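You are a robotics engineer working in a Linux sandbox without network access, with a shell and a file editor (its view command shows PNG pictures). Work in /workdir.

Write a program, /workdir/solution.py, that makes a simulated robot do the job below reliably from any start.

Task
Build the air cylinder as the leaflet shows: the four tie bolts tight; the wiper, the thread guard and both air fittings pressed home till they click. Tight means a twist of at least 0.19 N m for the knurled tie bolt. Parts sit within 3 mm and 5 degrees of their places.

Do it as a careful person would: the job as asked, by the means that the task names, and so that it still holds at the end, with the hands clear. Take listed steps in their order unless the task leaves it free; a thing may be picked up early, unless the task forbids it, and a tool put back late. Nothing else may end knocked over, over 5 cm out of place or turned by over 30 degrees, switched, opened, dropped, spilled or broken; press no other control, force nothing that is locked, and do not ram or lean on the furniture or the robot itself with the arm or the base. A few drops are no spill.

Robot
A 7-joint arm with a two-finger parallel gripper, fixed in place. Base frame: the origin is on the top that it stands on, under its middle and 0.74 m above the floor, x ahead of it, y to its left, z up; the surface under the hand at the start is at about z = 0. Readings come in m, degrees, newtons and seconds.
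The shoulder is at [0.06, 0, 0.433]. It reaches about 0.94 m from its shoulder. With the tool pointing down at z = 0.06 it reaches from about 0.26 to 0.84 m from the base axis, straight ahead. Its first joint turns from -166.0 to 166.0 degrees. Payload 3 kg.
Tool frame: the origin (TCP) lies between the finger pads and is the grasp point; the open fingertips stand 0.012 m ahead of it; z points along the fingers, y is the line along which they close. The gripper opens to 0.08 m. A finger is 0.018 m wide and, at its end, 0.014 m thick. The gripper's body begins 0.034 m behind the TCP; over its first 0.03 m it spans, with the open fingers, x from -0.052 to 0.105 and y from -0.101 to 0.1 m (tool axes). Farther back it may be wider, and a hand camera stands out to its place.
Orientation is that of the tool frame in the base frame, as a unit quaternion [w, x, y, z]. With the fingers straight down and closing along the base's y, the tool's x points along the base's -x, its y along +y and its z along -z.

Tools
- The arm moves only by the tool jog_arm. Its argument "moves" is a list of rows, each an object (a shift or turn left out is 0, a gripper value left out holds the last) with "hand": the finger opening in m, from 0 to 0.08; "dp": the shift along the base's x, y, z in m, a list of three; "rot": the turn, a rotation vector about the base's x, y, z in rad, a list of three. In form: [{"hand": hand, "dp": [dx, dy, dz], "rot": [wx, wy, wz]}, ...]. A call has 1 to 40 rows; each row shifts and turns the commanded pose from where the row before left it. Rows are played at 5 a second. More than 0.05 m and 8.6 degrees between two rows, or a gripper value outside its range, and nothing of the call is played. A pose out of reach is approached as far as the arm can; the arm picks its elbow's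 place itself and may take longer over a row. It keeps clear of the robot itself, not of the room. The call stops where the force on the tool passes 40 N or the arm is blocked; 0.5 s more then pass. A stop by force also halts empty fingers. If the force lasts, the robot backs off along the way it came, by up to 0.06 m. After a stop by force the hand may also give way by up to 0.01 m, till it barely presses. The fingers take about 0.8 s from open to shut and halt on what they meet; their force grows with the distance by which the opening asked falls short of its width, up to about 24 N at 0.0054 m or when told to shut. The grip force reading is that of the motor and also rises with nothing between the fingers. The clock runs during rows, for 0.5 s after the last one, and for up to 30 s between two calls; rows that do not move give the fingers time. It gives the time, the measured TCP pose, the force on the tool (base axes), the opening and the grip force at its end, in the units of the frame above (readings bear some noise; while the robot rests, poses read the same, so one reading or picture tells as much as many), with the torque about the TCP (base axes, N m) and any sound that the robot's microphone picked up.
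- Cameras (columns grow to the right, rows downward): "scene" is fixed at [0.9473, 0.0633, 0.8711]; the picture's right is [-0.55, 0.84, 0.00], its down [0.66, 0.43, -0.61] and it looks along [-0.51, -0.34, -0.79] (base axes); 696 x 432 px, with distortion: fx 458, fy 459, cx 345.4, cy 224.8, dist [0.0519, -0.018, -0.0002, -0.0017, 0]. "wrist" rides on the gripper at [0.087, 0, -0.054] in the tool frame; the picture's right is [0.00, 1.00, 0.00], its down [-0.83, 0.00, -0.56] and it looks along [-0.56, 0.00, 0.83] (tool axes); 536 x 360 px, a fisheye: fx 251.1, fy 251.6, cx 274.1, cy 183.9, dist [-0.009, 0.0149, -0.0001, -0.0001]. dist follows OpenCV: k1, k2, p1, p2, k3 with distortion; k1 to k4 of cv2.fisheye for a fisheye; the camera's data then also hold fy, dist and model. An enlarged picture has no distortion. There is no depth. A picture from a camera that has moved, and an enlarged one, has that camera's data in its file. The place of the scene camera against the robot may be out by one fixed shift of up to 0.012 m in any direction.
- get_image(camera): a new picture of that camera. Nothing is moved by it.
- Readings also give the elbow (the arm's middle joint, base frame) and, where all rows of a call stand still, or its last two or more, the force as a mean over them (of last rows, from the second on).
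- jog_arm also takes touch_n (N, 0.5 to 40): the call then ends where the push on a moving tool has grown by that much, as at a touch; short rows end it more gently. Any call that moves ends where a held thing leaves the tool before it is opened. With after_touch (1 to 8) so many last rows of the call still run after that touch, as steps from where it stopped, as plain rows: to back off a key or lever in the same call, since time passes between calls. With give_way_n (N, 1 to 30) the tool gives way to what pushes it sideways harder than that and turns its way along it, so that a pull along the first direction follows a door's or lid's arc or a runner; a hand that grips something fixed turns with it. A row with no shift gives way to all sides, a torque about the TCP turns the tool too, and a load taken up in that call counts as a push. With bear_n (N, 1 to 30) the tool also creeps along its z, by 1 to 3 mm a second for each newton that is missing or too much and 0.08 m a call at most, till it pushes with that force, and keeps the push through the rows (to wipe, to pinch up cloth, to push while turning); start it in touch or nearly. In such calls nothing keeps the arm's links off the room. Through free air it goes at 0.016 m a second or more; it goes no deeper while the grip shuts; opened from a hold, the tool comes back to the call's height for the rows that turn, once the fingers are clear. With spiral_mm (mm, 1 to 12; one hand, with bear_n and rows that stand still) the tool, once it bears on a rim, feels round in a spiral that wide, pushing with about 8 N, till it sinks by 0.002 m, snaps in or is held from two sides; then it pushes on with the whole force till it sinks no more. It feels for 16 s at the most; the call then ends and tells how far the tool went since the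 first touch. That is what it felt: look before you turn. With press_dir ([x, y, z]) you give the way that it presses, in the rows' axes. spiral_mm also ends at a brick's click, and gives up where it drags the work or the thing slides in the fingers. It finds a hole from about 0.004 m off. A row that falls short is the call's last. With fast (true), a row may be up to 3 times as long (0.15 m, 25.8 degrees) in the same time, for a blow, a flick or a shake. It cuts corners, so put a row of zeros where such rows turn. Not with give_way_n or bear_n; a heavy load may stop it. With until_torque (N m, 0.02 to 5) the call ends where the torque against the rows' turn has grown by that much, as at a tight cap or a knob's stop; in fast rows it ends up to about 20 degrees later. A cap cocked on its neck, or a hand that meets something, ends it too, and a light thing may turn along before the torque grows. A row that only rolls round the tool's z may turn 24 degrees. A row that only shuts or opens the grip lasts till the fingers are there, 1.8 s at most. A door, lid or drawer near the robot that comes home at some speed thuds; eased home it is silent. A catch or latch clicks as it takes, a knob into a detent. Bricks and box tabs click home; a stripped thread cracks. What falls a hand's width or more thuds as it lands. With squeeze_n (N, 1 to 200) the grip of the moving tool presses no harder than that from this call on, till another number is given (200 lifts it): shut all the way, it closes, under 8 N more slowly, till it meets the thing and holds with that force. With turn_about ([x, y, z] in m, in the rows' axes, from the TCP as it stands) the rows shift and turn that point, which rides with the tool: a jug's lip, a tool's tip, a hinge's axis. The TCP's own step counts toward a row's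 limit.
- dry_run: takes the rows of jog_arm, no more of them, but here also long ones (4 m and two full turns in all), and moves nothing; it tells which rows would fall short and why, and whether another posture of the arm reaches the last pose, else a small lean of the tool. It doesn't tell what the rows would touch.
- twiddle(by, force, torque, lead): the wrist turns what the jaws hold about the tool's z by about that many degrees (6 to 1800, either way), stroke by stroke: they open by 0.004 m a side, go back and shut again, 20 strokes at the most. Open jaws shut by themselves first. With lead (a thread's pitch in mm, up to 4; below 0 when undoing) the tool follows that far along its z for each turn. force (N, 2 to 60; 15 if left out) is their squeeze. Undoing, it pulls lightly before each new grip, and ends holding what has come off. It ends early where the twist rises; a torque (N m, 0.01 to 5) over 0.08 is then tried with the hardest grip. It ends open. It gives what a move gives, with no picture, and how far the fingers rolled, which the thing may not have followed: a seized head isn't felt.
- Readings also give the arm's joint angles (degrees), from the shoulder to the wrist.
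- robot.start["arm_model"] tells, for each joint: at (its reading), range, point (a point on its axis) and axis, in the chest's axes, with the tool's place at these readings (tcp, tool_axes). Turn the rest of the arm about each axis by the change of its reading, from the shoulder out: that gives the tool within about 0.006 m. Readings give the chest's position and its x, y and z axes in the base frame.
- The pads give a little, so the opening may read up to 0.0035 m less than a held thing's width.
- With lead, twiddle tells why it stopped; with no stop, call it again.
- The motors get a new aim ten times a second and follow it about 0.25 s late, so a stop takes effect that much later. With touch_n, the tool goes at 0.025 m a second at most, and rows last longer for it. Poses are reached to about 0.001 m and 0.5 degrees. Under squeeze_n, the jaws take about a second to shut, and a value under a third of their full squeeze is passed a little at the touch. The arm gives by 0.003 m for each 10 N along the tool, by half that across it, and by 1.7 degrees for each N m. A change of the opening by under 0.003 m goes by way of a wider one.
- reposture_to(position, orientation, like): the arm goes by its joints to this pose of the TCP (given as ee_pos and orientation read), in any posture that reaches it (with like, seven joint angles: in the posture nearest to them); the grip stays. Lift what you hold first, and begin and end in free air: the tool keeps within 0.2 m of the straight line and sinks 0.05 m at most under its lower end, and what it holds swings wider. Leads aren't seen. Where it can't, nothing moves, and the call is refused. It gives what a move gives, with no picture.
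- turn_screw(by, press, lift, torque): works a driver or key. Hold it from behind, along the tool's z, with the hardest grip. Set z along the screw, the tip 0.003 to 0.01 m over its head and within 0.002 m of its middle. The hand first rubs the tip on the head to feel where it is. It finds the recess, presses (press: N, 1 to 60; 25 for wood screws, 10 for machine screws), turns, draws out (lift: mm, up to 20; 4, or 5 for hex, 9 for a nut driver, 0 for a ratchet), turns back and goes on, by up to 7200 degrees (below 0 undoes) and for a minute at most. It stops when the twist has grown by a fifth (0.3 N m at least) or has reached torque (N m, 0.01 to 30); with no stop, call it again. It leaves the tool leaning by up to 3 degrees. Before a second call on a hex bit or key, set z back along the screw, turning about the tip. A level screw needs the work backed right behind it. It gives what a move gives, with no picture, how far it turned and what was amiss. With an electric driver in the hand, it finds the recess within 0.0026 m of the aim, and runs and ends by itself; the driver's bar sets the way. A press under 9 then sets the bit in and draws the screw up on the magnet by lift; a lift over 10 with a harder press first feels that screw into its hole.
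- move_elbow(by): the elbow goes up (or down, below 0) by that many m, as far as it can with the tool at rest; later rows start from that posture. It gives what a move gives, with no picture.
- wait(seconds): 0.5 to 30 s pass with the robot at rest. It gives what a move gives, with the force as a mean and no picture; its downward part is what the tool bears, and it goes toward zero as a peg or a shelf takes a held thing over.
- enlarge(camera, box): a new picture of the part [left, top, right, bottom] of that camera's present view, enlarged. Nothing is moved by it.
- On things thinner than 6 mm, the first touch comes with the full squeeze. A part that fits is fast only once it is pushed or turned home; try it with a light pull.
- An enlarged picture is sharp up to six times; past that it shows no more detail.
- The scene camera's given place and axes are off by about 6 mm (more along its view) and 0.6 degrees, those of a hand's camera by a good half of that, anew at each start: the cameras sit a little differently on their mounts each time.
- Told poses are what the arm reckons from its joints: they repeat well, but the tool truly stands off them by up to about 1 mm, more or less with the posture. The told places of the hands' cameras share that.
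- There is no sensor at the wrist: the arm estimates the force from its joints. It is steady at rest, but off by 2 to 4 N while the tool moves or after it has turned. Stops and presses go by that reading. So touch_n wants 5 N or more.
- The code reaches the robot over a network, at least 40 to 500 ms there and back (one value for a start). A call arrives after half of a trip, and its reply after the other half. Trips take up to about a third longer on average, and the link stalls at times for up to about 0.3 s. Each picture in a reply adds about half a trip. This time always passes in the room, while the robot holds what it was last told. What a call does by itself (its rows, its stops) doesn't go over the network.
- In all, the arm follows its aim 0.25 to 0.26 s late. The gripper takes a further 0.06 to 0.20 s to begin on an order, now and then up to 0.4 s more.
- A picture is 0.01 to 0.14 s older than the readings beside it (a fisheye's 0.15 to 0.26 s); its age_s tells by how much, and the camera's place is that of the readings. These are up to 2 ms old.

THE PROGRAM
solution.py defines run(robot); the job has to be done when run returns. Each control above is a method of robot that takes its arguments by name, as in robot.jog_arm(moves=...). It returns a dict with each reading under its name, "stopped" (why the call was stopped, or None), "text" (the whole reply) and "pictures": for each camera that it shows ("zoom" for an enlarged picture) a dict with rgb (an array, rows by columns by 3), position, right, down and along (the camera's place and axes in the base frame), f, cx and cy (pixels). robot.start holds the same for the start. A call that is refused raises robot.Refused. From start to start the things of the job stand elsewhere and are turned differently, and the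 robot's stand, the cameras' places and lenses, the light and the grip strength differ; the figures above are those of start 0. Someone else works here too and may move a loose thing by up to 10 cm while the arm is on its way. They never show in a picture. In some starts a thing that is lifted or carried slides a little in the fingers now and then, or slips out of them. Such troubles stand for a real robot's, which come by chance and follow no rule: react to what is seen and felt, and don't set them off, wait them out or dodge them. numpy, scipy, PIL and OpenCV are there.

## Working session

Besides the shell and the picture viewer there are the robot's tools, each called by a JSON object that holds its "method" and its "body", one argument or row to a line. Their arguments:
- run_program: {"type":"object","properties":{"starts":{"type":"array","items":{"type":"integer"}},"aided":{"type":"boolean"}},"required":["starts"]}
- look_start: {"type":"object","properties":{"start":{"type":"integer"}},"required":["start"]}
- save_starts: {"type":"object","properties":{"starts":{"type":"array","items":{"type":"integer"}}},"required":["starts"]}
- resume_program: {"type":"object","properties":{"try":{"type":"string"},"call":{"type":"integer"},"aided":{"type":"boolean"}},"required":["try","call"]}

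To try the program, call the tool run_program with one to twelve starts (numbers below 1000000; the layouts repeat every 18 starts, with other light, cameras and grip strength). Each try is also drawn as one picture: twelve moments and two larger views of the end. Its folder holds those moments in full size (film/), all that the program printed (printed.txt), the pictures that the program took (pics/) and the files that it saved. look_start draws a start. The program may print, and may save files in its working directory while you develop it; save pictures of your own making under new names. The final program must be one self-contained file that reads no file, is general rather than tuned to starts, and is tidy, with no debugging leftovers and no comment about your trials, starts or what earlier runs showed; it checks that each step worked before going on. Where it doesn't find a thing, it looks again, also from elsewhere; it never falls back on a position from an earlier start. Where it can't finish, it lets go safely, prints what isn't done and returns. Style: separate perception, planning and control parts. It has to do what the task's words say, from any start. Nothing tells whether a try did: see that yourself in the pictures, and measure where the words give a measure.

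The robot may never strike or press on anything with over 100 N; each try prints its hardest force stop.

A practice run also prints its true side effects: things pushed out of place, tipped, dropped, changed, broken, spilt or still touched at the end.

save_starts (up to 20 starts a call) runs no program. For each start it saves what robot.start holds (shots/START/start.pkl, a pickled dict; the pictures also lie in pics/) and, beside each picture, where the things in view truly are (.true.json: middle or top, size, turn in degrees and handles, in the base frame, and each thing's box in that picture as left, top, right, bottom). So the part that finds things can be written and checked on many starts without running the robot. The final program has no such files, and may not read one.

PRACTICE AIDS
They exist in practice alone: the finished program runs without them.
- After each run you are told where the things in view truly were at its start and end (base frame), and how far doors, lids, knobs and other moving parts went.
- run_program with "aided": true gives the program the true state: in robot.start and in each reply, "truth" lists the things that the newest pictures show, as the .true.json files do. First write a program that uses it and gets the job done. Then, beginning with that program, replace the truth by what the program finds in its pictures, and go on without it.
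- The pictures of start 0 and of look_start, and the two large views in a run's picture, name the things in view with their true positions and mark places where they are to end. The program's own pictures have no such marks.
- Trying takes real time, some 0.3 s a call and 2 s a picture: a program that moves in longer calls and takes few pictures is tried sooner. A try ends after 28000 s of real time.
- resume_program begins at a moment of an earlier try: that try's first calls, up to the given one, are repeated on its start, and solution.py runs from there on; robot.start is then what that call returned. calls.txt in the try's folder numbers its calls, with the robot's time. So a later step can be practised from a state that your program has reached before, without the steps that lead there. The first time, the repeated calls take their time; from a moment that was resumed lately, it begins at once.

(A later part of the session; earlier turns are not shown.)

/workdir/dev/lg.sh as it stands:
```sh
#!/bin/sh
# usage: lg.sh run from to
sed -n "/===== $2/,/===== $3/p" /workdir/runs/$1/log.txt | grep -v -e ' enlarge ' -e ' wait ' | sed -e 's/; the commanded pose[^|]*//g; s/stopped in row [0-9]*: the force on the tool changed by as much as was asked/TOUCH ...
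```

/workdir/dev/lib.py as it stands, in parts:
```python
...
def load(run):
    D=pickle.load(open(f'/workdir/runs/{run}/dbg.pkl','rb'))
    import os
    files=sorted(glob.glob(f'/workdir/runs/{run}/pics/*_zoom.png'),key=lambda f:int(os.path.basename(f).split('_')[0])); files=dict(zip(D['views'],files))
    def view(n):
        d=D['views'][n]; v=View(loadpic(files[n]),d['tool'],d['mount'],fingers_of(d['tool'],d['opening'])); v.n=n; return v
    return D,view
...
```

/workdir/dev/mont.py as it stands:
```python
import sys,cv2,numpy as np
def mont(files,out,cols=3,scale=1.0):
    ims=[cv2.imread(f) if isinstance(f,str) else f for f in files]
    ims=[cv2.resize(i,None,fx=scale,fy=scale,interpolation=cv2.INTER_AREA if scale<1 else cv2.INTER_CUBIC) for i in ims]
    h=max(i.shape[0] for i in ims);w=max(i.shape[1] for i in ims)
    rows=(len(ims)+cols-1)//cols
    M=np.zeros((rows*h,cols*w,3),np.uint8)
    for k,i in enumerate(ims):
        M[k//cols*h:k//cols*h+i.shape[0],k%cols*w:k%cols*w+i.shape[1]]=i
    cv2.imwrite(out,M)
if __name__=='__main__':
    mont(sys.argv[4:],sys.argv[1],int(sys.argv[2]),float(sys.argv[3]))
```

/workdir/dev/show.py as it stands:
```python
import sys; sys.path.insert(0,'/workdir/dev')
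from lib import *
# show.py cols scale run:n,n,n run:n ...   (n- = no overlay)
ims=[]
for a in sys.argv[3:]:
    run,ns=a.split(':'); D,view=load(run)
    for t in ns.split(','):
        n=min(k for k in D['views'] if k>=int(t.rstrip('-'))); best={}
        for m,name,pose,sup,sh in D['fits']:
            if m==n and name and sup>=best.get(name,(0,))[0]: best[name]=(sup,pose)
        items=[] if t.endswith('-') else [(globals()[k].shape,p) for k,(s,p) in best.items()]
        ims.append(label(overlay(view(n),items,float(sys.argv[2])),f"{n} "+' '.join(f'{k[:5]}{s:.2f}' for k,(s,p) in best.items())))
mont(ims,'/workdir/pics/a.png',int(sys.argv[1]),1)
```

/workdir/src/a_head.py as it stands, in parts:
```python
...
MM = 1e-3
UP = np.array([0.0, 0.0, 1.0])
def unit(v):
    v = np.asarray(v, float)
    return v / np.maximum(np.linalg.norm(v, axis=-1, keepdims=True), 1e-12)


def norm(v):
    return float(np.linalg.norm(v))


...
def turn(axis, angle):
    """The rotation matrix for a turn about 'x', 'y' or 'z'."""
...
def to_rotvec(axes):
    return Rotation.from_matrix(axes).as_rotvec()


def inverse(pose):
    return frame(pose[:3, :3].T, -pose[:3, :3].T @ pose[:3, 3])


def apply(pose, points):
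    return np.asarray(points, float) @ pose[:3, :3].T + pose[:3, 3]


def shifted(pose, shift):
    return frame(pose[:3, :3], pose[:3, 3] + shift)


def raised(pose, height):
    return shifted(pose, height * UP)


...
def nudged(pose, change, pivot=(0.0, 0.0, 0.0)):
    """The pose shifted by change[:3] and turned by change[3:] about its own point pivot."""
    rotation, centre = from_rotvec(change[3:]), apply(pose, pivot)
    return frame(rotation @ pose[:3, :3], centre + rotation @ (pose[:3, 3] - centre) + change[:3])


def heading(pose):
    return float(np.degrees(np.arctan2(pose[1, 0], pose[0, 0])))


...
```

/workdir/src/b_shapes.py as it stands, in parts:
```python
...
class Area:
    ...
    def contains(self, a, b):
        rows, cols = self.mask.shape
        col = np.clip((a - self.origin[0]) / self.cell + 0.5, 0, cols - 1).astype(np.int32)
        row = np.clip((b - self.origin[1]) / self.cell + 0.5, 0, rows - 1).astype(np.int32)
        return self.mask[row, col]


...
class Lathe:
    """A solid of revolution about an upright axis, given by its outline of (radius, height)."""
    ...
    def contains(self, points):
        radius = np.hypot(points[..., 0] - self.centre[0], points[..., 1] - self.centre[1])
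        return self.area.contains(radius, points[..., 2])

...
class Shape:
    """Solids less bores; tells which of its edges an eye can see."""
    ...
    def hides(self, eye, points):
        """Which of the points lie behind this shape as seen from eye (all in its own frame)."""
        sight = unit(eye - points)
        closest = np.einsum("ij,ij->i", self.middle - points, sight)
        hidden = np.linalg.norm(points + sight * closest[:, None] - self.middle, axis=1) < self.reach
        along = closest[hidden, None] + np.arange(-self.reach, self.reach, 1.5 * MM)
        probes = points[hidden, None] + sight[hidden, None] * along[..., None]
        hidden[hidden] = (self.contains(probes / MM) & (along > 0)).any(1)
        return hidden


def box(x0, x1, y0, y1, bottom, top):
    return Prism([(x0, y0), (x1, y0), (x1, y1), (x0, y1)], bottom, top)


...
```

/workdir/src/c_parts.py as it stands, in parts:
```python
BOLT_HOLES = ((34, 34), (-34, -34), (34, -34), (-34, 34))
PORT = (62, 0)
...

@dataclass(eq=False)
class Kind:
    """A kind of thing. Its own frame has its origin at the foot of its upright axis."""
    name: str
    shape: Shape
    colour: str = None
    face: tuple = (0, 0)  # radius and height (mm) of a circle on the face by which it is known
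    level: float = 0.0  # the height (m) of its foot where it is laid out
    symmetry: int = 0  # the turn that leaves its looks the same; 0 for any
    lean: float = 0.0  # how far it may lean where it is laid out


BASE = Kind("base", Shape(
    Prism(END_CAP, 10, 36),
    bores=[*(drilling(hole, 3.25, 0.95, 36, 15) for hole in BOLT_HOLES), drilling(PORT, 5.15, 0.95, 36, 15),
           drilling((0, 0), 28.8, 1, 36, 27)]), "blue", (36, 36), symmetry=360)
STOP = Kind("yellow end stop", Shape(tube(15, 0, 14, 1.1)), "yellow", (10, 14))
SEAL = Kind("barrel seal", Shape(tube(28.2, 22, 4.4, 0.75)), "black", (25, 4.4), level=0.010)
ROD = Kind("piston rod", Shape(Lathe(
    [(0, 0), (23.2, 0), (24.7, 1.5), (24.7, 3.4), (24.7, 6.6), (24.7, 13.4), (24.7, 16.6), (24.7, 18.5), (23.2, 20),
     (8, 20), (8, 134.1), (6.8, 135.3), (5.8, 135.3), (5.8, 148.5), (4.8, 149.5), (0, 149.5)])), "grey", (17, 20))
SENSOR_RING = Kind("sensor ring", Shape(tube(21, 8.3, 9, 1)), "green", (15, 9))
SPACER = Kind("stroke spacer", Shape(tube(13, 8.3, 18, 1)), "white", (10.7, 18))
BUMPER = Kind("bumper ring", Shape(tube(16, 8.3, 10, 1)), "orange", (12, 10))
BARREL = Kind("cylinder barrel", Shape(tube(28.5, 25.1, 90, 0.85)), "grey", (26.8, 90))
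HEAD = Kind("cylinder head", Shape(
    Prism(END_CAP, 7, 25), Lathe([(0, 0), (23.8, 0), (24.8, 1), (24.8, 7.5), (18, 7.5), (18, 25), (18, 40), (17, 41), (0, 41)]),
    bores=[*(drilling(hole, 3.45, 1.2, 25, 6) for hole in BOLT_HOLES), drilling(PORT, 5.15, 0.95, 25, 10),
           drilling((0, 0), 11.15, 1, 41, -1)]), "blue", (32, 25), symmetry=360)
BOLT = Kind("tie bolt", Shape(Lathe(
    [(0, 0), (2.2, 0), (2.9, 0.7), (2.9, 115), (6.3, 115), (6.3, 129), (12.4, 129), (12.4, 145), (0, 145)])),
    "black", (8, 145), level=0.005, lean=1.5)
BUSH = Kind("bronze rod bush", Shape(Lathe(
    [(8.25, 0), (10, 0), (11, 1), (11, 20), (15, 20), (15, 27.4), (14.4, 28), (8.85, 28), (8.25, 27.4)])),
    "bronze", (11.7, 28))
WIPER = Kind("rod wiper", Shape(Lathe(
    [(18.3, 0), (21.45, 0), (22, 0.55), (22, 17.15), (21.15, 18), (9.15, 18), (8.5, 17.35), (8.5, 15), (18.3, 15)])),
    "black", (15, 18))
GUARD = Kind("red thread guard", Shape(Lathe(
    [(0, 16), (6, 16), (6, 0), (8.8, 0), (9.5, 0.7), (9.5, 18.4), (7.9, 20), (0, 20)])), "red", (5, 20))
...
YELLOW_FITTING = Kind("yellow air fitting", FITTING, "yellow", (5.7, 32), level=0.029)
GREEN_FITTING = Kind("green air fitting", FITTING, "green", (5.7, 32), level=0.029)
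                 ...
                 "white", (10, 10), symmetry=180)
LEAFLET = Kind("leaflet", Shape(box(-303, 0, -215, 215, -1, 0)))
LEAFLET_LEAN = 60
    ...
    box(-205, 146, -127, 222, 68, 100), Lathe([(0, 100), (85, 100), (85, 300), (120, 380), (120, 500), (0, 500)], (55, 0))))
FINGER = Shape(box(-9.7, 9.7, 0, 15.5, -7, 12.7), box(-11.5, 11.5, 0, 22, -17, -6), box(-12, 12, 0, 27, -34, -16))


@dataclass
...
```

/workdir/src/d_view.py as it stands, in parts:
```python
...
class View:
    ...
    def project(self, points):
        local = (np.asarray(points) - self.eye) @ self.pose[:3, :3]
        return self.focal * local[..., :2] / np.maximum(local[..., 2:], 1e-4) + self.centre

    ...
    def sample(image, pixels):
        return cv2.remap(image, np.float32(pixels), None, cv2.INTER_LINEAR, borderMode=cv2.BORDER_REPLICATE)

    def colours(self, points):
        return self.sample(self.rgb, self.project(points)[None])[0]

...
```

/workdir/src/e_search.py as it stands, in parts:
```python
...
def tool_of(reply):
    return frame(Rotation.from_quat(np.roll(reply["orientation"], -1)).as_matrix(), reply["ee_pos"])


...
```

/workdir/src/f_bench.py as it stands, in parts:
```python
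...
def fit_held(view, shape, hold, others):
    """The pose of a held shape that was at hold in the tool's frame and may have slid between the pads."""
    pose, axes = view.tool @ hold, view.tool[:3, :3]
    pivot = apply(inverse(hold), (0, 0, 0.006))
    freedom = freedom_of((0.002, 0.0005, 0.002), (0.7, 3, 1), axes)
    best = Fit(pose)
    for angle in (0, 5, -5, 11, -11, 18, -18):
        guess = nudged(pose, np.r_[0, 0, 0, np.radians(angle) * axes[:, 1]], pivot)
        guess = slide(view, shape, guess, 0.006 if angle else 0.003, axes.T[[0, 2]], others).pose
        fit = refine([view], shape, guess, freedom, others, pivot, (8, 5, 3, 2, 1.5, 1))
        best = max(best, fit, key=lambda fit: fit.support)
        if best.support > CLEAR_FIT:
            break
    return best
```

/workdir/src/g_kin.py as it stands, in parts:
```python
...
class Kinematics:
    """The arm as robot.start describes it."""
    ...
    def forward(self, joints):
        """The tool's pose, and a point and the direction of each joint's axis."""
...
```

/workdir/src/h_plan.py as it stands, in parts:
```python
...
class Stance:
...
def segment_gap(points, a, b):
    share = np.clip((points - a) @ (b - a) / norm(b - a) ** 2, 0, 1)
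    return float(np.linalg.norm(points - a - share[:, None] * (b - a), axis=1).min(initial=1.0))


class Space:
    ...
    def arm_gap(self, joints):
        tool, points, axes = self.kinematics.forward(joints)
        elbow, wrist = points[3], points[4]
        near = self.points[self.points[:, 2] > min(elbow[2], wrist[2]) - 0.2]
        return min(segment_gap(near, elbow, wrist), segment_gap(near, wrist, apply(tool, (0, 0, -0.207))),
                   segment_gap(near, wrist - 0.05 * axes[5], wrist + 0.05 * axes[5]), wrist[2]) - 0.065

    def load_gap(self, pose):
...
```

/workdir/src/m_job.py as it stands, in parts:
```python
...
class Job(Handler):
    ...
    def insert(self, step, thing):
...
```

View /workdir/pics/a.png

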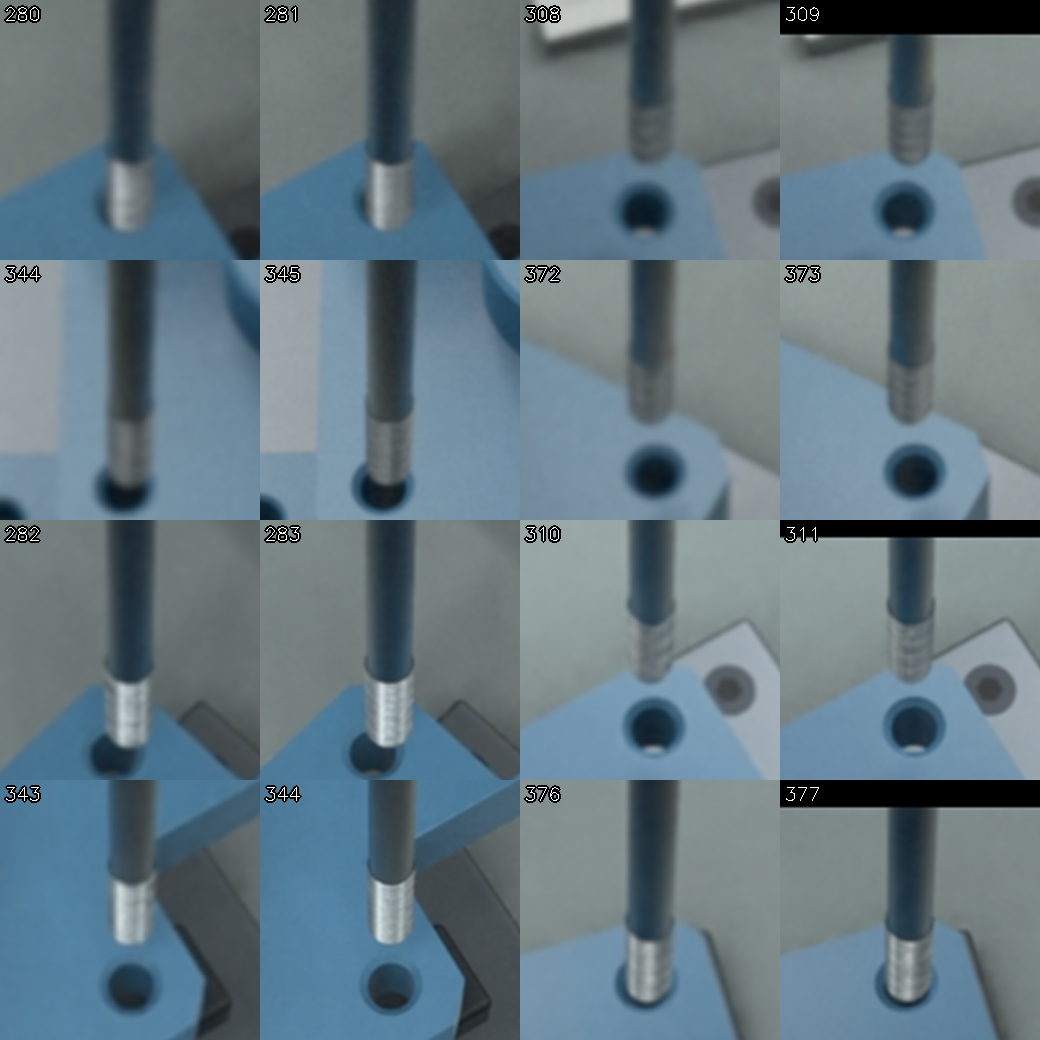

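```bash
cd /workdir && cat > dev/c8.py <<'E'
import sys; sys.path.insert(0,'/workdir/dev')
from lib import *
for run in ('009_start0','009_start3'):
    D,view=load(run)
    ns=[n for n in D['views'] if 0.02<D['views'][n]['opening']<0.0245 and n>260]
    best={}
    for m,name,pose,sup,sh in D['fits']:
        if name=='BOLT' and m in ns and sup>best.get(m,(0,))[0]: best[m]=(sup,pose)
    for m,(s,p) in best.items():
      for k in (m,m+1):
        v=view(k); ax=v.tool[:3,1]; side=p[:3,:3].T@v.tool[:3,0]; side=unit(side*(1,1,0))
        A=np.arange(-8,10,.04)
        def prof(r,z):
            pts=np.array([apply(nudged(p,np.r_[0,0,0,np.radians(a)*ax],(0,0,.139)),(side*r+UP*z)*MM) for a in A])
            return np.mean([np.log(v.colours(pts+ax*o*MM)+10) for o in (-.7,0,.7)],0)
        c=prof(2.9,21)[:,0]; d=ndimage.gaussian_filter1d(c,3,order=1)*7.5
        sc=d-2*np.r_[np.zeros(25),np.maximum.accumulate(d)[:-25]]
        i=np.argmax(sc)
        q=nudged(p,np.r_[0,0,0,np.radians(A[i])*ax],(0,0,.139))
        Z=np.arange(-6,8,.1); pts=apply(q,(side*2.9+UP*Z[:,None])*MM)
        c=np.mean([v.colours(pts+ax*o*MM) for o in (-.5,0,.5)],0); g=np.linalg.norm(ndimage.gaussian_filter1d(c,4,axis=0,order=1),axis=1)*10
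        print(k,'angle %.2f score %.2f step %.2f  tilt in tool %.2f  tip at z=%.1f g=%.0f'%(A[i],sc[i],d[i],np.degrees(np.arcsin(q[:3,2]@v.tool[:3,0])),Z[np.argmax(g)],g.max()))
E
python3 dev/c8.py
```

```text
280 angle 4.36 score 0.39 step 0.49  tilt in tool -5.36  tip at z=2.1 g=19
281 angle 4.44 score 0.63 step 0.73  tilt in tool -5.43  tip at z=2.8 g=16
308 angle 0.60 score 0.19 step 0.28  tilt in tool -1.75  tip at z=-2.8 g=26
309 angle 0.64 score 0.25 step 0.34  tilt in tool -1.79  tip at z=-2.1 g=36
344 angle 4.16 score 0.17 step 0.25  tilt in tool -3.25  tip at z=-5.1 g=38
345 angle 4.16 score 0.28 step 0.38  tilt in tool -3.25  tip at z=-5.1 g=54
372 angle 9.04 score 0.33 step 0.68  tilt in tool -9.41  tip at z=-5.3 g=3
373 angle 9.16 score 0.24 step 0.77  tilt in tool -9.54  tip at z=-5.3 g=4
282 angle 4.24 score 0.83 step 0.91  tilt in tool -3.72  tip at z=2.7 g=68
283 angle 4.24 score 1.02 step 1.10  tilt in tool -3.72  tip at z=2.8 g=104
310 angle 0.52 score 0.37 step 0.46  tilt in tool -1.74  tip at z=-1.0 g=49
311 angle 0.48 score 0.50 step 0.58  tilt in tool -1.70  tip at z=-1.1 g=60
343 angle 0.52 score 0.49 step 0.56  tilt in tool -2.40  tip at z=3.3 g=45
344 angle 0.52 score 0.76 step 0.82  tilt in tool -2.40  tip at z=3.4 g=62
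376 angle 3.88 score 0.65 step 0.75  tilt in tool -2.54  tip at z=3.0 g=79
377 angle 3.88 score 0.85 step 0.95  tilt in tool -2.54  tip at z=3.0 g=91
```

```bash
cd /workdir && dev/lg.sh 009_start0 "rod wiper" "red thread" 200 | head -8; grep -n 'heard' runs/009_start*/log.txt | sed 's/.*heard/heard/' | cut -c1-80 | sort | uniq -c; grep -n -m3 -B2 -A0 'seated' runs/009_start3/log.txt | grep enlarge; dev/lg.sh 009_start0 "piston rod" "sensor" 200 | sed -n '8,20p'; python3 dev/show.py 3 1 009_start3:$(sed -n '/===== barrel seal/,/===== piston/p' runs/009_start3/log.txt | grep enlarge | tail -3 | cut -d' ' -f1 | tr '\n' ',' | sed 's/,$/-/') 009_start0:$(sed -n '/===== rod wiper/,/===== red/p' runs/009_start0/log.txt | grep enlarge | head -3 | cut -d' ' -f1 | tr '\n' ',' | sed 's/,$//')
```

```text
    ===== rod wiper
414 jog n=4 dp=[0.0,0.0,90.2] -> p=[429.8,-331.4,342.9] F=[-0.4,-0.5,-1.3] w=79.7
415 swing -> p=[187.8,-286.0,343.4] F=[0.3,-2.5,-0.3] w=79.7
418 jog n=8 dp=[-4.0,9.1,-265.5] -> p=[184.0,-276.6,77.7] F=[0.3,-1.4,-0.7] w=79.7
419 jog n=2 dp=[-4.0,8.7,-22.7] -> p=[180.0,-268.4,55.5] F=[-0.1,-1.5,0.3] w=79.7
    close look 0.0 [0. 0. 0.] 0.0 pitch 0
421 jog n=2 dp=[4.1,-9.1,23.0] -> p=[183.9,-277.3,78.1] F=[-0.1,-1.3,-0.1] w=79.7
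422 jog n=8 dp=[4.3,-9.4,264.9] -> p=[188.3,-286.2,342.6] F=[-0.8,-2.7,0.3] w=79.7
      1 heard: thud
      1 heard: thud | fingers rolled: 0.0 | strokes: 0 | stopped: the grip shut on nothi
      1 heard: thud | fingers rolled: 140.0 | strokes: 2 | stopped: the grip shut on not
      2 heard: thud | hardest press of base, trunk or arm so far: 46 N | stops so far: 2
79-71 enlarge box=[226, 159, 320, 253]
115-99 enlarge box=[203, 138, 339, 274]
146-122 enlarge box=[156, 17, 388, 249]
104 jog n=2 dp=[-0.4,-0.1,0.7] -> p=[785.5,-302.0,124.3] F=[-0.7,1.1,-0.5] w=30.2
105 jog n=2 dp=[-0.7,-0.1,-0.3] -> p=[784.5,-302.7,124.4] F=[-0.7,1.8,-0.6] w=30.2
106 jog n=2 dp=[0.0,0.0,0.0] hand=0.0 -> p=[784.1,-301.7,124.1] F=[-1.0,1.8,-0.1] w=15.8
107 jog n=2 dp=[0.0,0.0,8.0] -> p=[783.9,-301.8,131.6] F=[0.3,0.0,-3.6] w=15.8
108 jog n=6 dp=[0.0,0.0,167.5] -> p=[784.0,-301.5,299.6] F=[-0.7,0.4,-3.9] w=15.8
109 swing -> p=[430.0,-330.2,299.5] F=[1.0,-0.1,-3.5] w=15.8
110 jog n=4 dp=[0.5,-0.1,-114.4] -> p=[431.3,-330.1,184.9] F=[-0.7,1.5,-3.3] w=15.8
    hold 0.71 [ 0.26 -0.12 -0.71] [0.13 0.55 0.01]
    mate 0.71 0.79 [-0.04  0.04  0.27] -0.09
113 jog touch_n=8 n=4 dp=[-1.2,0.7,-22.8] -> p=[430.0,-329.3,161.7] F=[0.5,-1.5,-3.1] w=15.8
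    gate [-0.33  0.32  2.05] 0.14
114 jog n=2 dp=[0.1,-0.1,-0.1] -> p=[430.1,-329.3,161.9] F=[0.7,-1.3,-3.3] w=15.8
115 jog n=2 dp=[-0.0,-0.1,-0.3] -> p=[430.1,-329.3,161.8] F=[0.7,-1.3,-3.2] w=15.8
```

View /workdir/pics/a.png

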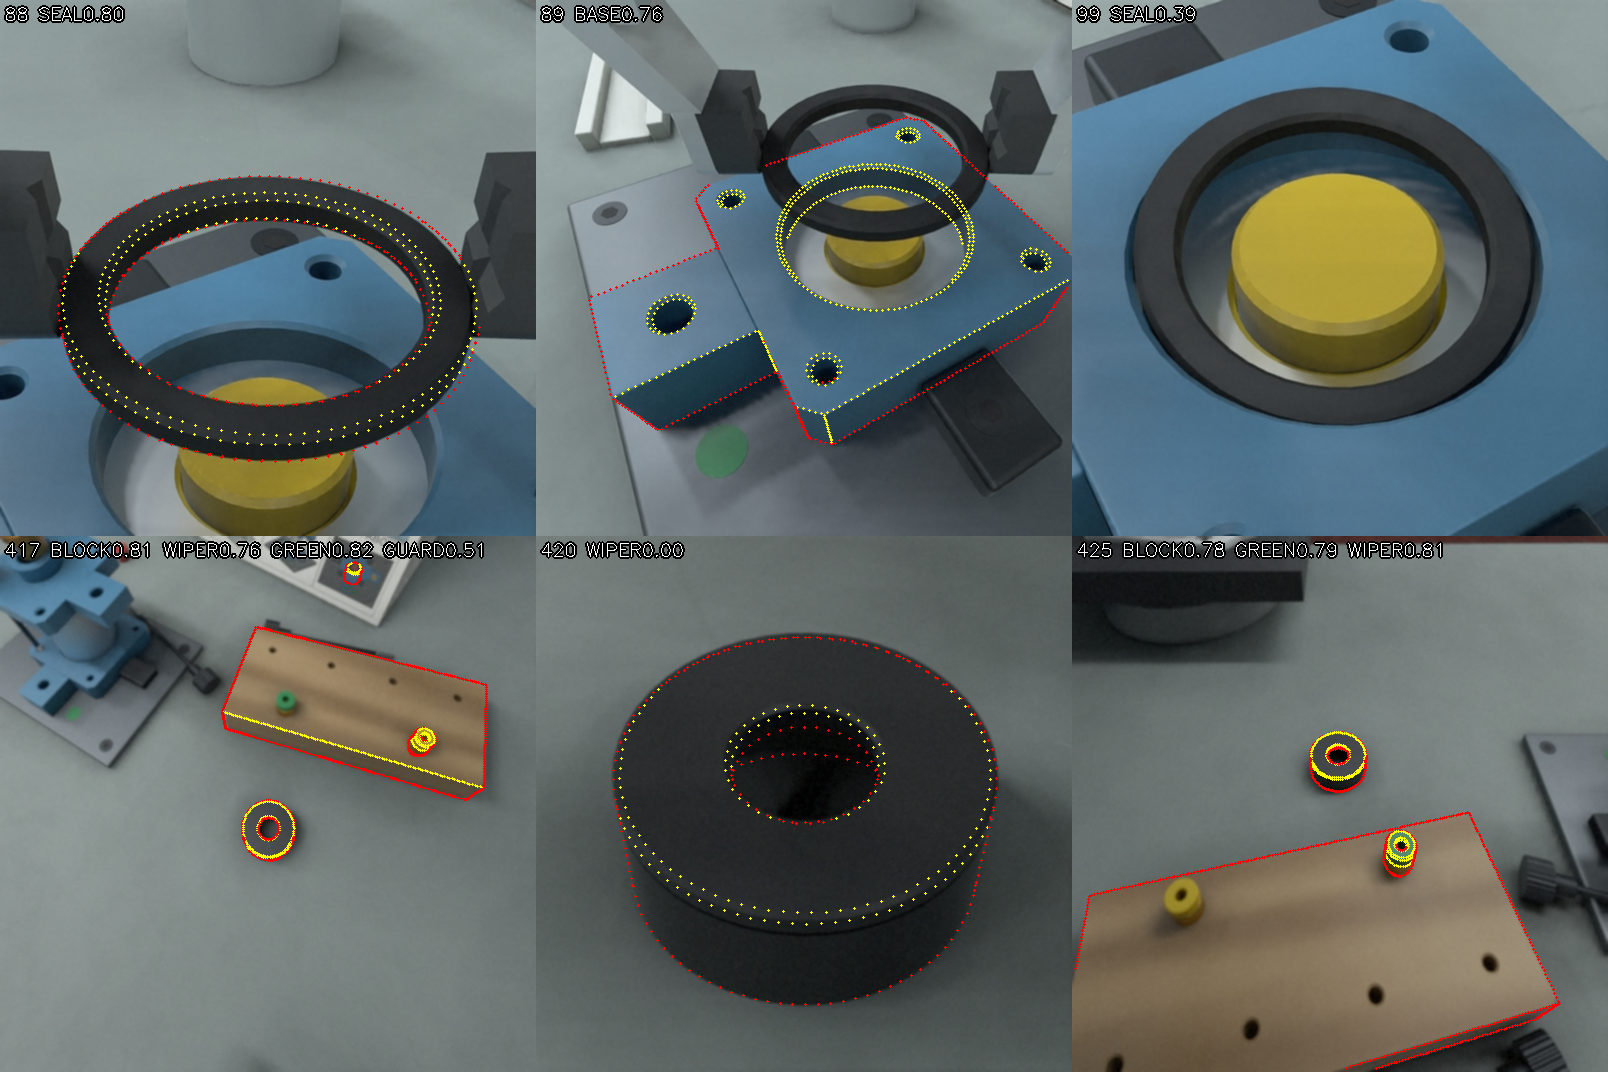

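```bash
cd /workdir && python3 - <<'E'
import re
def sub(f,a,b):
    s=open(f).read(); assert s.count(a)==1,(f,a,s.count(a)); open(f,'w').write(s.replace(a,b))
sub('src/b_shapes.py','''        hidden[hidden] = (self.contains(probes / MM) & (along > 0)).any(1)
''','''        between = (along > 0) & (along < np.linalg.norm(eye - points[hidden], axis=1, keepdims=True))
        hidden[hidden] = (self.contains(probes / MM) & between).any(1)
''')
sub('src/c_parts.py','''BOLT = Kind("tie bolt", Shape(Lathe(
    [(0, 0), (2.2, 0), (2.9, 0.7), (2.9, 115), (6.3, 115), (6.3, 129), (12.4, 129), (12.4, 145), (0, 145)])),
    "black", (8, 145), level=0.005, lean=1.5)''','''BOLT_THREAD = (2.9, 18.5)
BOLT = Kind("tie bolt", Shape(Lathe(
    [(0, 0), (2.2, 0), (2.9, 0.7), BOLT_THREAD, (2.9, 115), (6.3, 115), (6.3, 129), (12.4, 129), (12.4, 145), (0, 145)])),
    "black", (8, 145), level=0.005, lean=1.5)''')
sub('src/c_parts.py','box(-303, 0, -215, 215, -1, 0)','box(-303, 0, -215, 215, -2, 0)')
s=open('src/c_parts.py').read()
s=s[:s.index('@dataclass\nclass Step')]+'''@dataclass
class Step:
    """One part of the leaflet: where it goes and how it is handled. Lengths are in mm."""
    kind: Kind
    mate: Kind  # what it is aimed by
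    seat: tuple  # where its foot comes to rest, in the mate's frame
    width: float  # its width where it is gripped
    grip: tuple  # the heights on it of the fingertips and of the top of the gripped stretch
    gates: tuple  # the heights over its seat at which it meets a rim
    pitches: tuple = (0,)  # leans of the hand with which it can be put in, the best first
    release: float = 0.0  # the height over its seat below which the hand cannot follow it
    slack: float = 1.8  # how far short of that it may stop
    yaw: float = 0.0
    clicks: bool = False


STEPS = (
    Step(STOP, BASE, (0, 0, 22.3), 30, (10, 14), (5,), release=4.5, slack=2.5),
    Step(SEAL, BASE, (0, 0, 27.3), 56.4, (1.7, 4.4), (9,), release=7.5, slack=2.5),
    Step(ROD, BASE, (0, 0, 36), 16, (112, 134), (0,)),
    Step(SENSOR_RING, ROD, (0, 0, 20.3), 42, (2, 9), (115.3,), release=85, slack=15),
    Step(SPACER, ROD, (0, 0, 29.5), 26, (7, 18), (106.3,), release=71, slack=15),
    Step(BUMPER, ROD, (0, 0, 47.5), 32, (2, 10), (88.3,), release=58, slack=15),
    Step(BARREL, BASE, (0, 0, 31.6), 57, (66, 90), (33.4, 24.4, 4.4), pitches=(-52,), slack=2.2),
    Step(HEAD, BASE, (0, 0, 114.8), 36, (30, 41), (57, 7), yaw=90),
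    *(Step(BOLT, HEAD, (*hole, -84.8), 24.8, (132.5, 145), (109.8, 6.2)) for hole in BOLT_HOLES),
    Step(BUSH, HEAD, (0, 0, 21), 30, (21.5, 28), (36, 20)),
    Step(WIPER, HEAD, (0, 0, 34), 44, (4, 18), (7.5,), clicks=True),
    Step(GUARD, HEAD, (0, 0, 56.5), 19, (6, 20), (14.2,), clicks=True),
    Step(YELLOW_FITTING, HEAD, (*PORT, 14), 17, (17, 32), (11,), clicks=True),
    Step(GREEN_FITTING, BASE, (*PORT, 25), 17, (13, 32), (11,), pitches=(37, 33, 41), clicks=True),
)
BOLT_TRAVEL = 5.2  # mm from where a bolt comes to rest in its hole to where its collar meets the head
BOLT_PITCH = 1.0


'''
open('src/c_parts.py','w').write(s)

sub('src/h_plan.py','''        return min(segment_gap(near, elbow, wrist), segment_gap(near, wrist, apply(tool, (0, 0, -0.207))),
                   segment_gap(near, wrist - 0.05 * axes[5], wrist + 0.05 * axes[5]), wrist[2]) - 0.065
''','''        bulge = wrist + 0.075 * axes[5]
        links = ((elbow, wrist), (wrist, apply(tool, (0, 0, -0.207))), (wrist - 0.03 * axes[5], bulge),
                 (bulge, bulge + 0.2 * unit(elbow - wrist)))
        return min(wrist[2], bulge[2], *(segment_gap(near, *link) for link in links)) - 0.065
''')

s=open('src/f_bench.py').read()
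s+='''def fit_thread(view, pose):
    """A held bolt's lean toward the camera hardly shows in its outline, so it is read from where
    the dark shank gives way to the bright thread. Returns the corrected pose, or None."""
    across, knob = view.tool[:3, 1], apply(inverse(pose), apply(view.tool, (0, 0, 0.006))) * UP
    near_side = unit(view.tool[:3, 0] @ pose[:3, :3] * (1, 1, 0))
    poses = [nudged(pose, np.r_[0, 0, 0, angle * across], knob) for angle in np.radians(np.arange(-15, 20, 0.05))]
    points = np.array([apply(leant, (BOLT_THREAD[0] * near_side + BOLT_THREAD[1] * UP) * MM) for leant in poses])
    red = np.mean([view.colours(points + aside * MM * across)[:, 0] for aside in (-0.7, 0, 0.7)], axis=0)
    rise = 12 * ndimage.gaussian_filter1d(np.log(red + 10), 4, order=1)
    steps = np.flatnonzero((rise > 0.17) & (rise == ndimage.maximum_filter1d(rise, 41)))
    return poses[steps[0]] if len(steps) else None


'''
open('src/f_bench.py','w').write(s)
E
cat > dev/c8.py <<'E'
import sys; sys.path.insert(0,'/workdir/dev')
from lib import *
for run in ('009_start0','009_start3'):
    D,view=load(run)
    ns=[n for n in D['views'] if 0.02<D['views'][n]['opening']<0.0245 and n>260]
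    best={}
    for m,name,pose,sup,sh in D['fits']:
        if name=='BOLT' and m in ns and sup>best.get(m,(0,))[0]: best[m]=(sup,pose)
    for m,(s,p) in best.items():
        v=view(m); R=[]
        mf=ndimage.maximum_filter1d
        ndimage.maximum_filter1d=lambda r,n:(R.append(r),mf(r,n))[1]
        q=fit_thread(v,p); ndimage.maximum_filter1d=mf; r=R[0]; pk=np.flatnonzero(r==mf(r,41))
        print(m,np.degrees(to_rotvec(q[:3,:3]@p[:3,:3].T)@v.tool[:3,1]).round(2),' '.join('%.1f:%.2f'%(i*.05-15,r[i]) for i in pk if i<480))
E
python3 dev/c8.py
```

```text
280 3.75 -13.8:0.04 -11.9:0.02 -9.6:0.06 -7.6:0.05 -4.8:0.05 -1.5:0.09 1.3:0.02 3.8:0.89 6.6:0.03
308 0.05 -14.1:0.02 -12.3:0.10 -10.6:0.05 -8.3:0.09 -5.5:0.08 -3.8:0.06 0.1:0.50 3.8:0.23 7.9:1.28
344 3.5 -13.8:0.06 -11.4:0.06 -8.6:0.04 -6.4:0.03 -4.4:0.07 -1.8:0.05 -0.1:0.06 3.5:0.46 6.4:0.01
372 0.05 -13.9:0.08 -11.3:0.04 -9.3:0.09 -6.9:0.06 -5.7:0.07 -2.7:0.07 0.1:0.24 3.8:0.31 8.4:1.22
282 3.65 -13.7:0.03 -10.5:0.05 -8.3:0.02 -7.1:0.03 -5.8:0.06 -2.0:0.05 1.4:0.02 3.7:1.49 5.5:0.09 6.7:0.08
310 -0.1 -12.5:0.07 -9.3:0.04 -2.8:0.08 -0.1:0.74 2.2:0.06 3.9:0.35 7.8:1.61
343 -0.05 -13.8:0.05 -11.2:0.03 -9.8:0.02 -6.8:0.06 -2.1:0.05 -0.0:0.94 2.7:0.04 4.6:-0.12 6.1:0.03 8.3:0.79
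376 3.3 -14.4:0.05 -12.2:0.04 -10.0:0.03 -8.2:0.06 -6.8:0.06 -3.8:0.09 -0.6:0.08 3.3:1.26 5.6:0.05 7.8:0.64
```

```bash
cd /workdir && python3 - <<'E'
s=open('src/f_bench.py').read()
s=s[:s.index('def fit_thread')]+'''def fit_thread(view, pose):
    """A held bolt's lean toward the camera hardly shows in its outline, so it is read from where
    the dark shank gives way to the bright thread. Returns the corrected pose, or None."""
    across, knob = view.tool[:3, 1], apply(inverse(pose) @ view.tool, PAD_MIDDLE) * UP
    facing, (radius, height) = heading(inverse(pose) @ view.tool), BOLT_THREAD
    arc = np.array([turn("z", facing + aside) @ (radius, 0, height) for aside in range(-40, 41, 10)]) * MM
    poses = [nudged(pose, np.r_[0, 0, 0, angle * across], knob) for angle in np.radians(np.arange(-15, 20, 0.05))]
    red = view.sample(view.rgb, view.project([apply(leant, arc) for leant in poses]))[..., 0].mean(1)
    rise = 12 * ndimage.gaussian_filter1d(np.log(red + 10), 4, order=1)
    steps = np.flatnonzero((rise > 0.14) & (rise == ndimage.maximum_filter1d(rise, 41)))
    return poses[steps[0]] if len(steps) else None


'''
s=s.replace("apply(inverse(hold), (0, 0, 0.006))","apply(inverse(hold), PAD_MIDDLE)")
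open('src/f_bench.py','w').write(s)
s=open('src/c_parts.py').read()
s=s.replace("-34, -16))\n","-34, -16))\nPAD_MIDDLE = (0, 0, 0.006)\n")
open('src/c_parts.py','w').write(s)
E
python3 dev/c8.py
cat > src/k_arm.py <<'E'
# ======================================================================================
# Control
# ======================================================================================

class Setback(Exception):
    """A step did not go as planned."""


class Arm:
    """The arm's moves and its last readings. Its joints stick a little, so moves are reckoned
    from the commanded pose (aim) and not from the measured one."""

    STILL = {"rot": [0.0, 0.0, 0.0]}

    def __init__(self, robot):
        self.robot, self.kinematics = robot, Kinematics(robot.start)
        self.gripping, self.clicks = False, 0
        self.note(robot.start)

    def note(self, reply, aim=None, at_rest=False):
        """Takes in a reply. Returns why the call was stopped, or None."""
        self.reply, self.at_rest = reply, at_rest
        self.pose, self.joints, self.opening = tool_of(reply), np.array(reply["joint angles"]), reply["opening"]
        self.aim = self.pose if aim is None or reply["stopped"] else aim
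        self.clicks += sum(line.count("click") for line in reply["text"].splitlines() if line.startswith("heard"))
        if self.gripping and self.opening < 0.004:
            self.gripping = False
            raise Setback("it slipped out of the fingers")
        return reply["stopped"]

    @property
    def stance(self):
        return Stance(self.aim, self.joints)

    def rest(self):
        if not self.at_rest:
            self.note(self.robot.wait(seconds=0.5), self.aim, True)

    def path(self, poses, hand=None, **options):
        """Goes through the poses, five a second. Returns why it was stopped, or None."""
        poses = [self.aim, *poses]
        rows = [{"dp": (b - a)[:3, 3].tolist(), "rot": to_rotvec(b[:3, :3] @ a[:3, :3].T).tolist()} for a, b in zip(poses, poses[1:])]
        if hand is not None:
            rows[0]["hand"] = float(hand)
        stopped = self.note(self.robot.jog_arm(moves=[*rows, self.STILL], **options), poses[-1], True)
        if stopped and "on the row's line" in stopped:
            way = unit(poses[-1][:3, 3] - poses[0][:3, 3])
            self.aim = shifted(poses[-1], way * (way @ (self.pose - poses[-1])[:3, 3]))
        return stopped

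    def line(self, goal, speed=0.2, **options):
        """Moves straight to goal. Returns why it was stopped, or None."""
        change = np.r_[(goal - self.aim)[:3, 3], to_rotvec(goal[:3, :3] @ self.aim[:3, :3].T)]
        count = int(np.clip(np.ceil(max(norm(change[:3]) / (0.2 * speed), norm(change[3:]) / 0.1)), 1, 39))
        return self.path([nudged(self.aim, change * row / count) for row in range(1, count + 1)], **options)

    def move(self, goal, speed=0.2, **options):
        """Moves straight to goal through free air."""
        self.expect(goal, self.line(goal, min(speed, 0.12) if self.gripping else speed, **options))

    def swing(self, stance):
        """Goes by the joints; a swing that is refused as too wide is made in halves."""
        orientation = np.roll(Rotation.from_matrix(stance.pose[:3, :3]).as_quat(), 1)
        try:
            reply = self.robot.reposture_to(
                position=stance.pose[:3, 3].tolist(), orientation=orientation.tolist(), like=stance.joints.tolist())
        except self.robot.Refused as refusal:
            if np.abs(stance.joints - self.joints).max() < 20:
                raise Setback(f"the arm found no way ({refusal})") from None
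            halfway = (self.joints + stance.joints) / 2
            self.swing(Stance(self.kinematics.forward(halfway)[0], halfway))
            self.swing(stance)
        else:
            self.expect(stance.pose, self.note(reply, stance.pose))

    def expect(self, pose, stopped):
        if stopped or norm(pose[:3, 3] - self.pose[:3, 3]) > 0.012:
            self.aim = self.pose
            raise Setback(f"the arm fell short ({stopped or 'out of reach'})")

    def lower(self, goal, rims):
        """Sinks to goal till it touches, slowly where it passes rims (heights over goal)."""
        height, heights = self.aim[2, 3] - goal[2, 3], []
        while height > 0 or not heights:
            free = min((height - rim - 0.003 for rim in rims if height > rim - 0.0025), default=1.0)
            height = max(height - np.clip(free, 0.0015, 0.045), 0.0)
            heights.append(height)
        return self.path([raised(goal, height) for height in heights], touch_n=7)

    def press(self, depth, force):
        """Pushes straight down, slowly, by depth or till the push has grown by force."""
        return self.line(raised(self.aim, -depth), 0.005, touch_n=force)

    def open_hand(self, opening):
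        self.gripping = False
        self.note(self.robot.jog_arm(moves=[{"hand": float(opening)}, self.STILL]), self.aim, True)

    def shut_hand(self):
        self.open_hand(0.0)
        self.gripping = self.opening >= 0.004

    def screw(self, angle, torque):
        """Turns the bolt between the fingers. Returns why it stopped, or None, and how far it turned."""
        self.gripping = False
        stopped = self.note(self.robot.twiddle(by=float(angle), torque=torque, lead=BOLT_PITCH))
        return stopped, self.reply.get("fingers rolled", 0.0)


E
grep -o "STOPPED<[^>]*>" runs/009_start*/log.txt | sed 's/row [0-9]*/row/; s/.*STOPPED//' | sort | uniq -c
```

```text
280 3.8 -13.8:0.05 -11.9:0.04 -9.5:0.04 -7.5:0.03 -5.8:0.02 -1.7:0.08 1.4:0.02 3.8:0.79
308 0.1 -14.6:0.03 -12.3:0.08 -10.5:0.05 -8.2:0.07 -5.5:0.07 -2.8:0.03 0.1:0.37 3.9:0.22 8.0:1.04
344 3.6 -13.7:0.05 -12.3:0.03 -8.0:0.03 -6.5:0.03 -4.4:0.05 -1.0:0.05 3.6:0.40 6.5:0.01
372 0.05 -12.8:0.04 -10.6:0.02 -9.2:0.05 -5.5:0.05 -2.6:0.05 0.1:0.24 3.8:0.28 8.4:1.16
282 3.7 -13.6:0.02 -10.4:0.03 -8.2:0.02 -7.0:0.03 -5.8:0.04 -4.4:0.03 -1.9:0.03 -0.4:0.02 3.7:1.30 5.6:0.05 6.8:0.05
310 -0.1 -15.0:-0.01 -12.6:0.04 -8.7:0.05 -5.3:0.02 -3.0:0.05 -0.1:0.63 2.2:0.06 3.9:0.25 7.9:1.27
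343 -0.05 -13.7:0.03 -11.3:0.03 -8.8:0.03 -6.9:0.05 -2.2:0.05 -0.0:0.92 4.7:-0.09 8.4:0.72
376 3.35 -14.2:0.04 -12.1:0.03 -10.0:0.02 -8.2:0.06 -3.6:0.05 -0.6:0.07 3.4:0.97 7.9:0.52
      1 <it turns too hard, or the strokes slip, at about 0.24 N m>
      2 <stopped in row: the arm was blocked (forearm on something outside); the commanded pose is now the measured one>
     28 <stopped in row: the force on the tool changed by as much as was asked; the commanded pose now lies on the row's line, as far along as the tool got>
      3 <stopped in row: the force on the tool passed its limit at 40 N (the readings are from after the stop); the commanded pose is now the measured one>
      5 <the grip shut on nothing>
      1 <the held thing left the tool; the commanded pose is now the measured one>
      2 <the twist at the wrist rose to the torque asked for>
```

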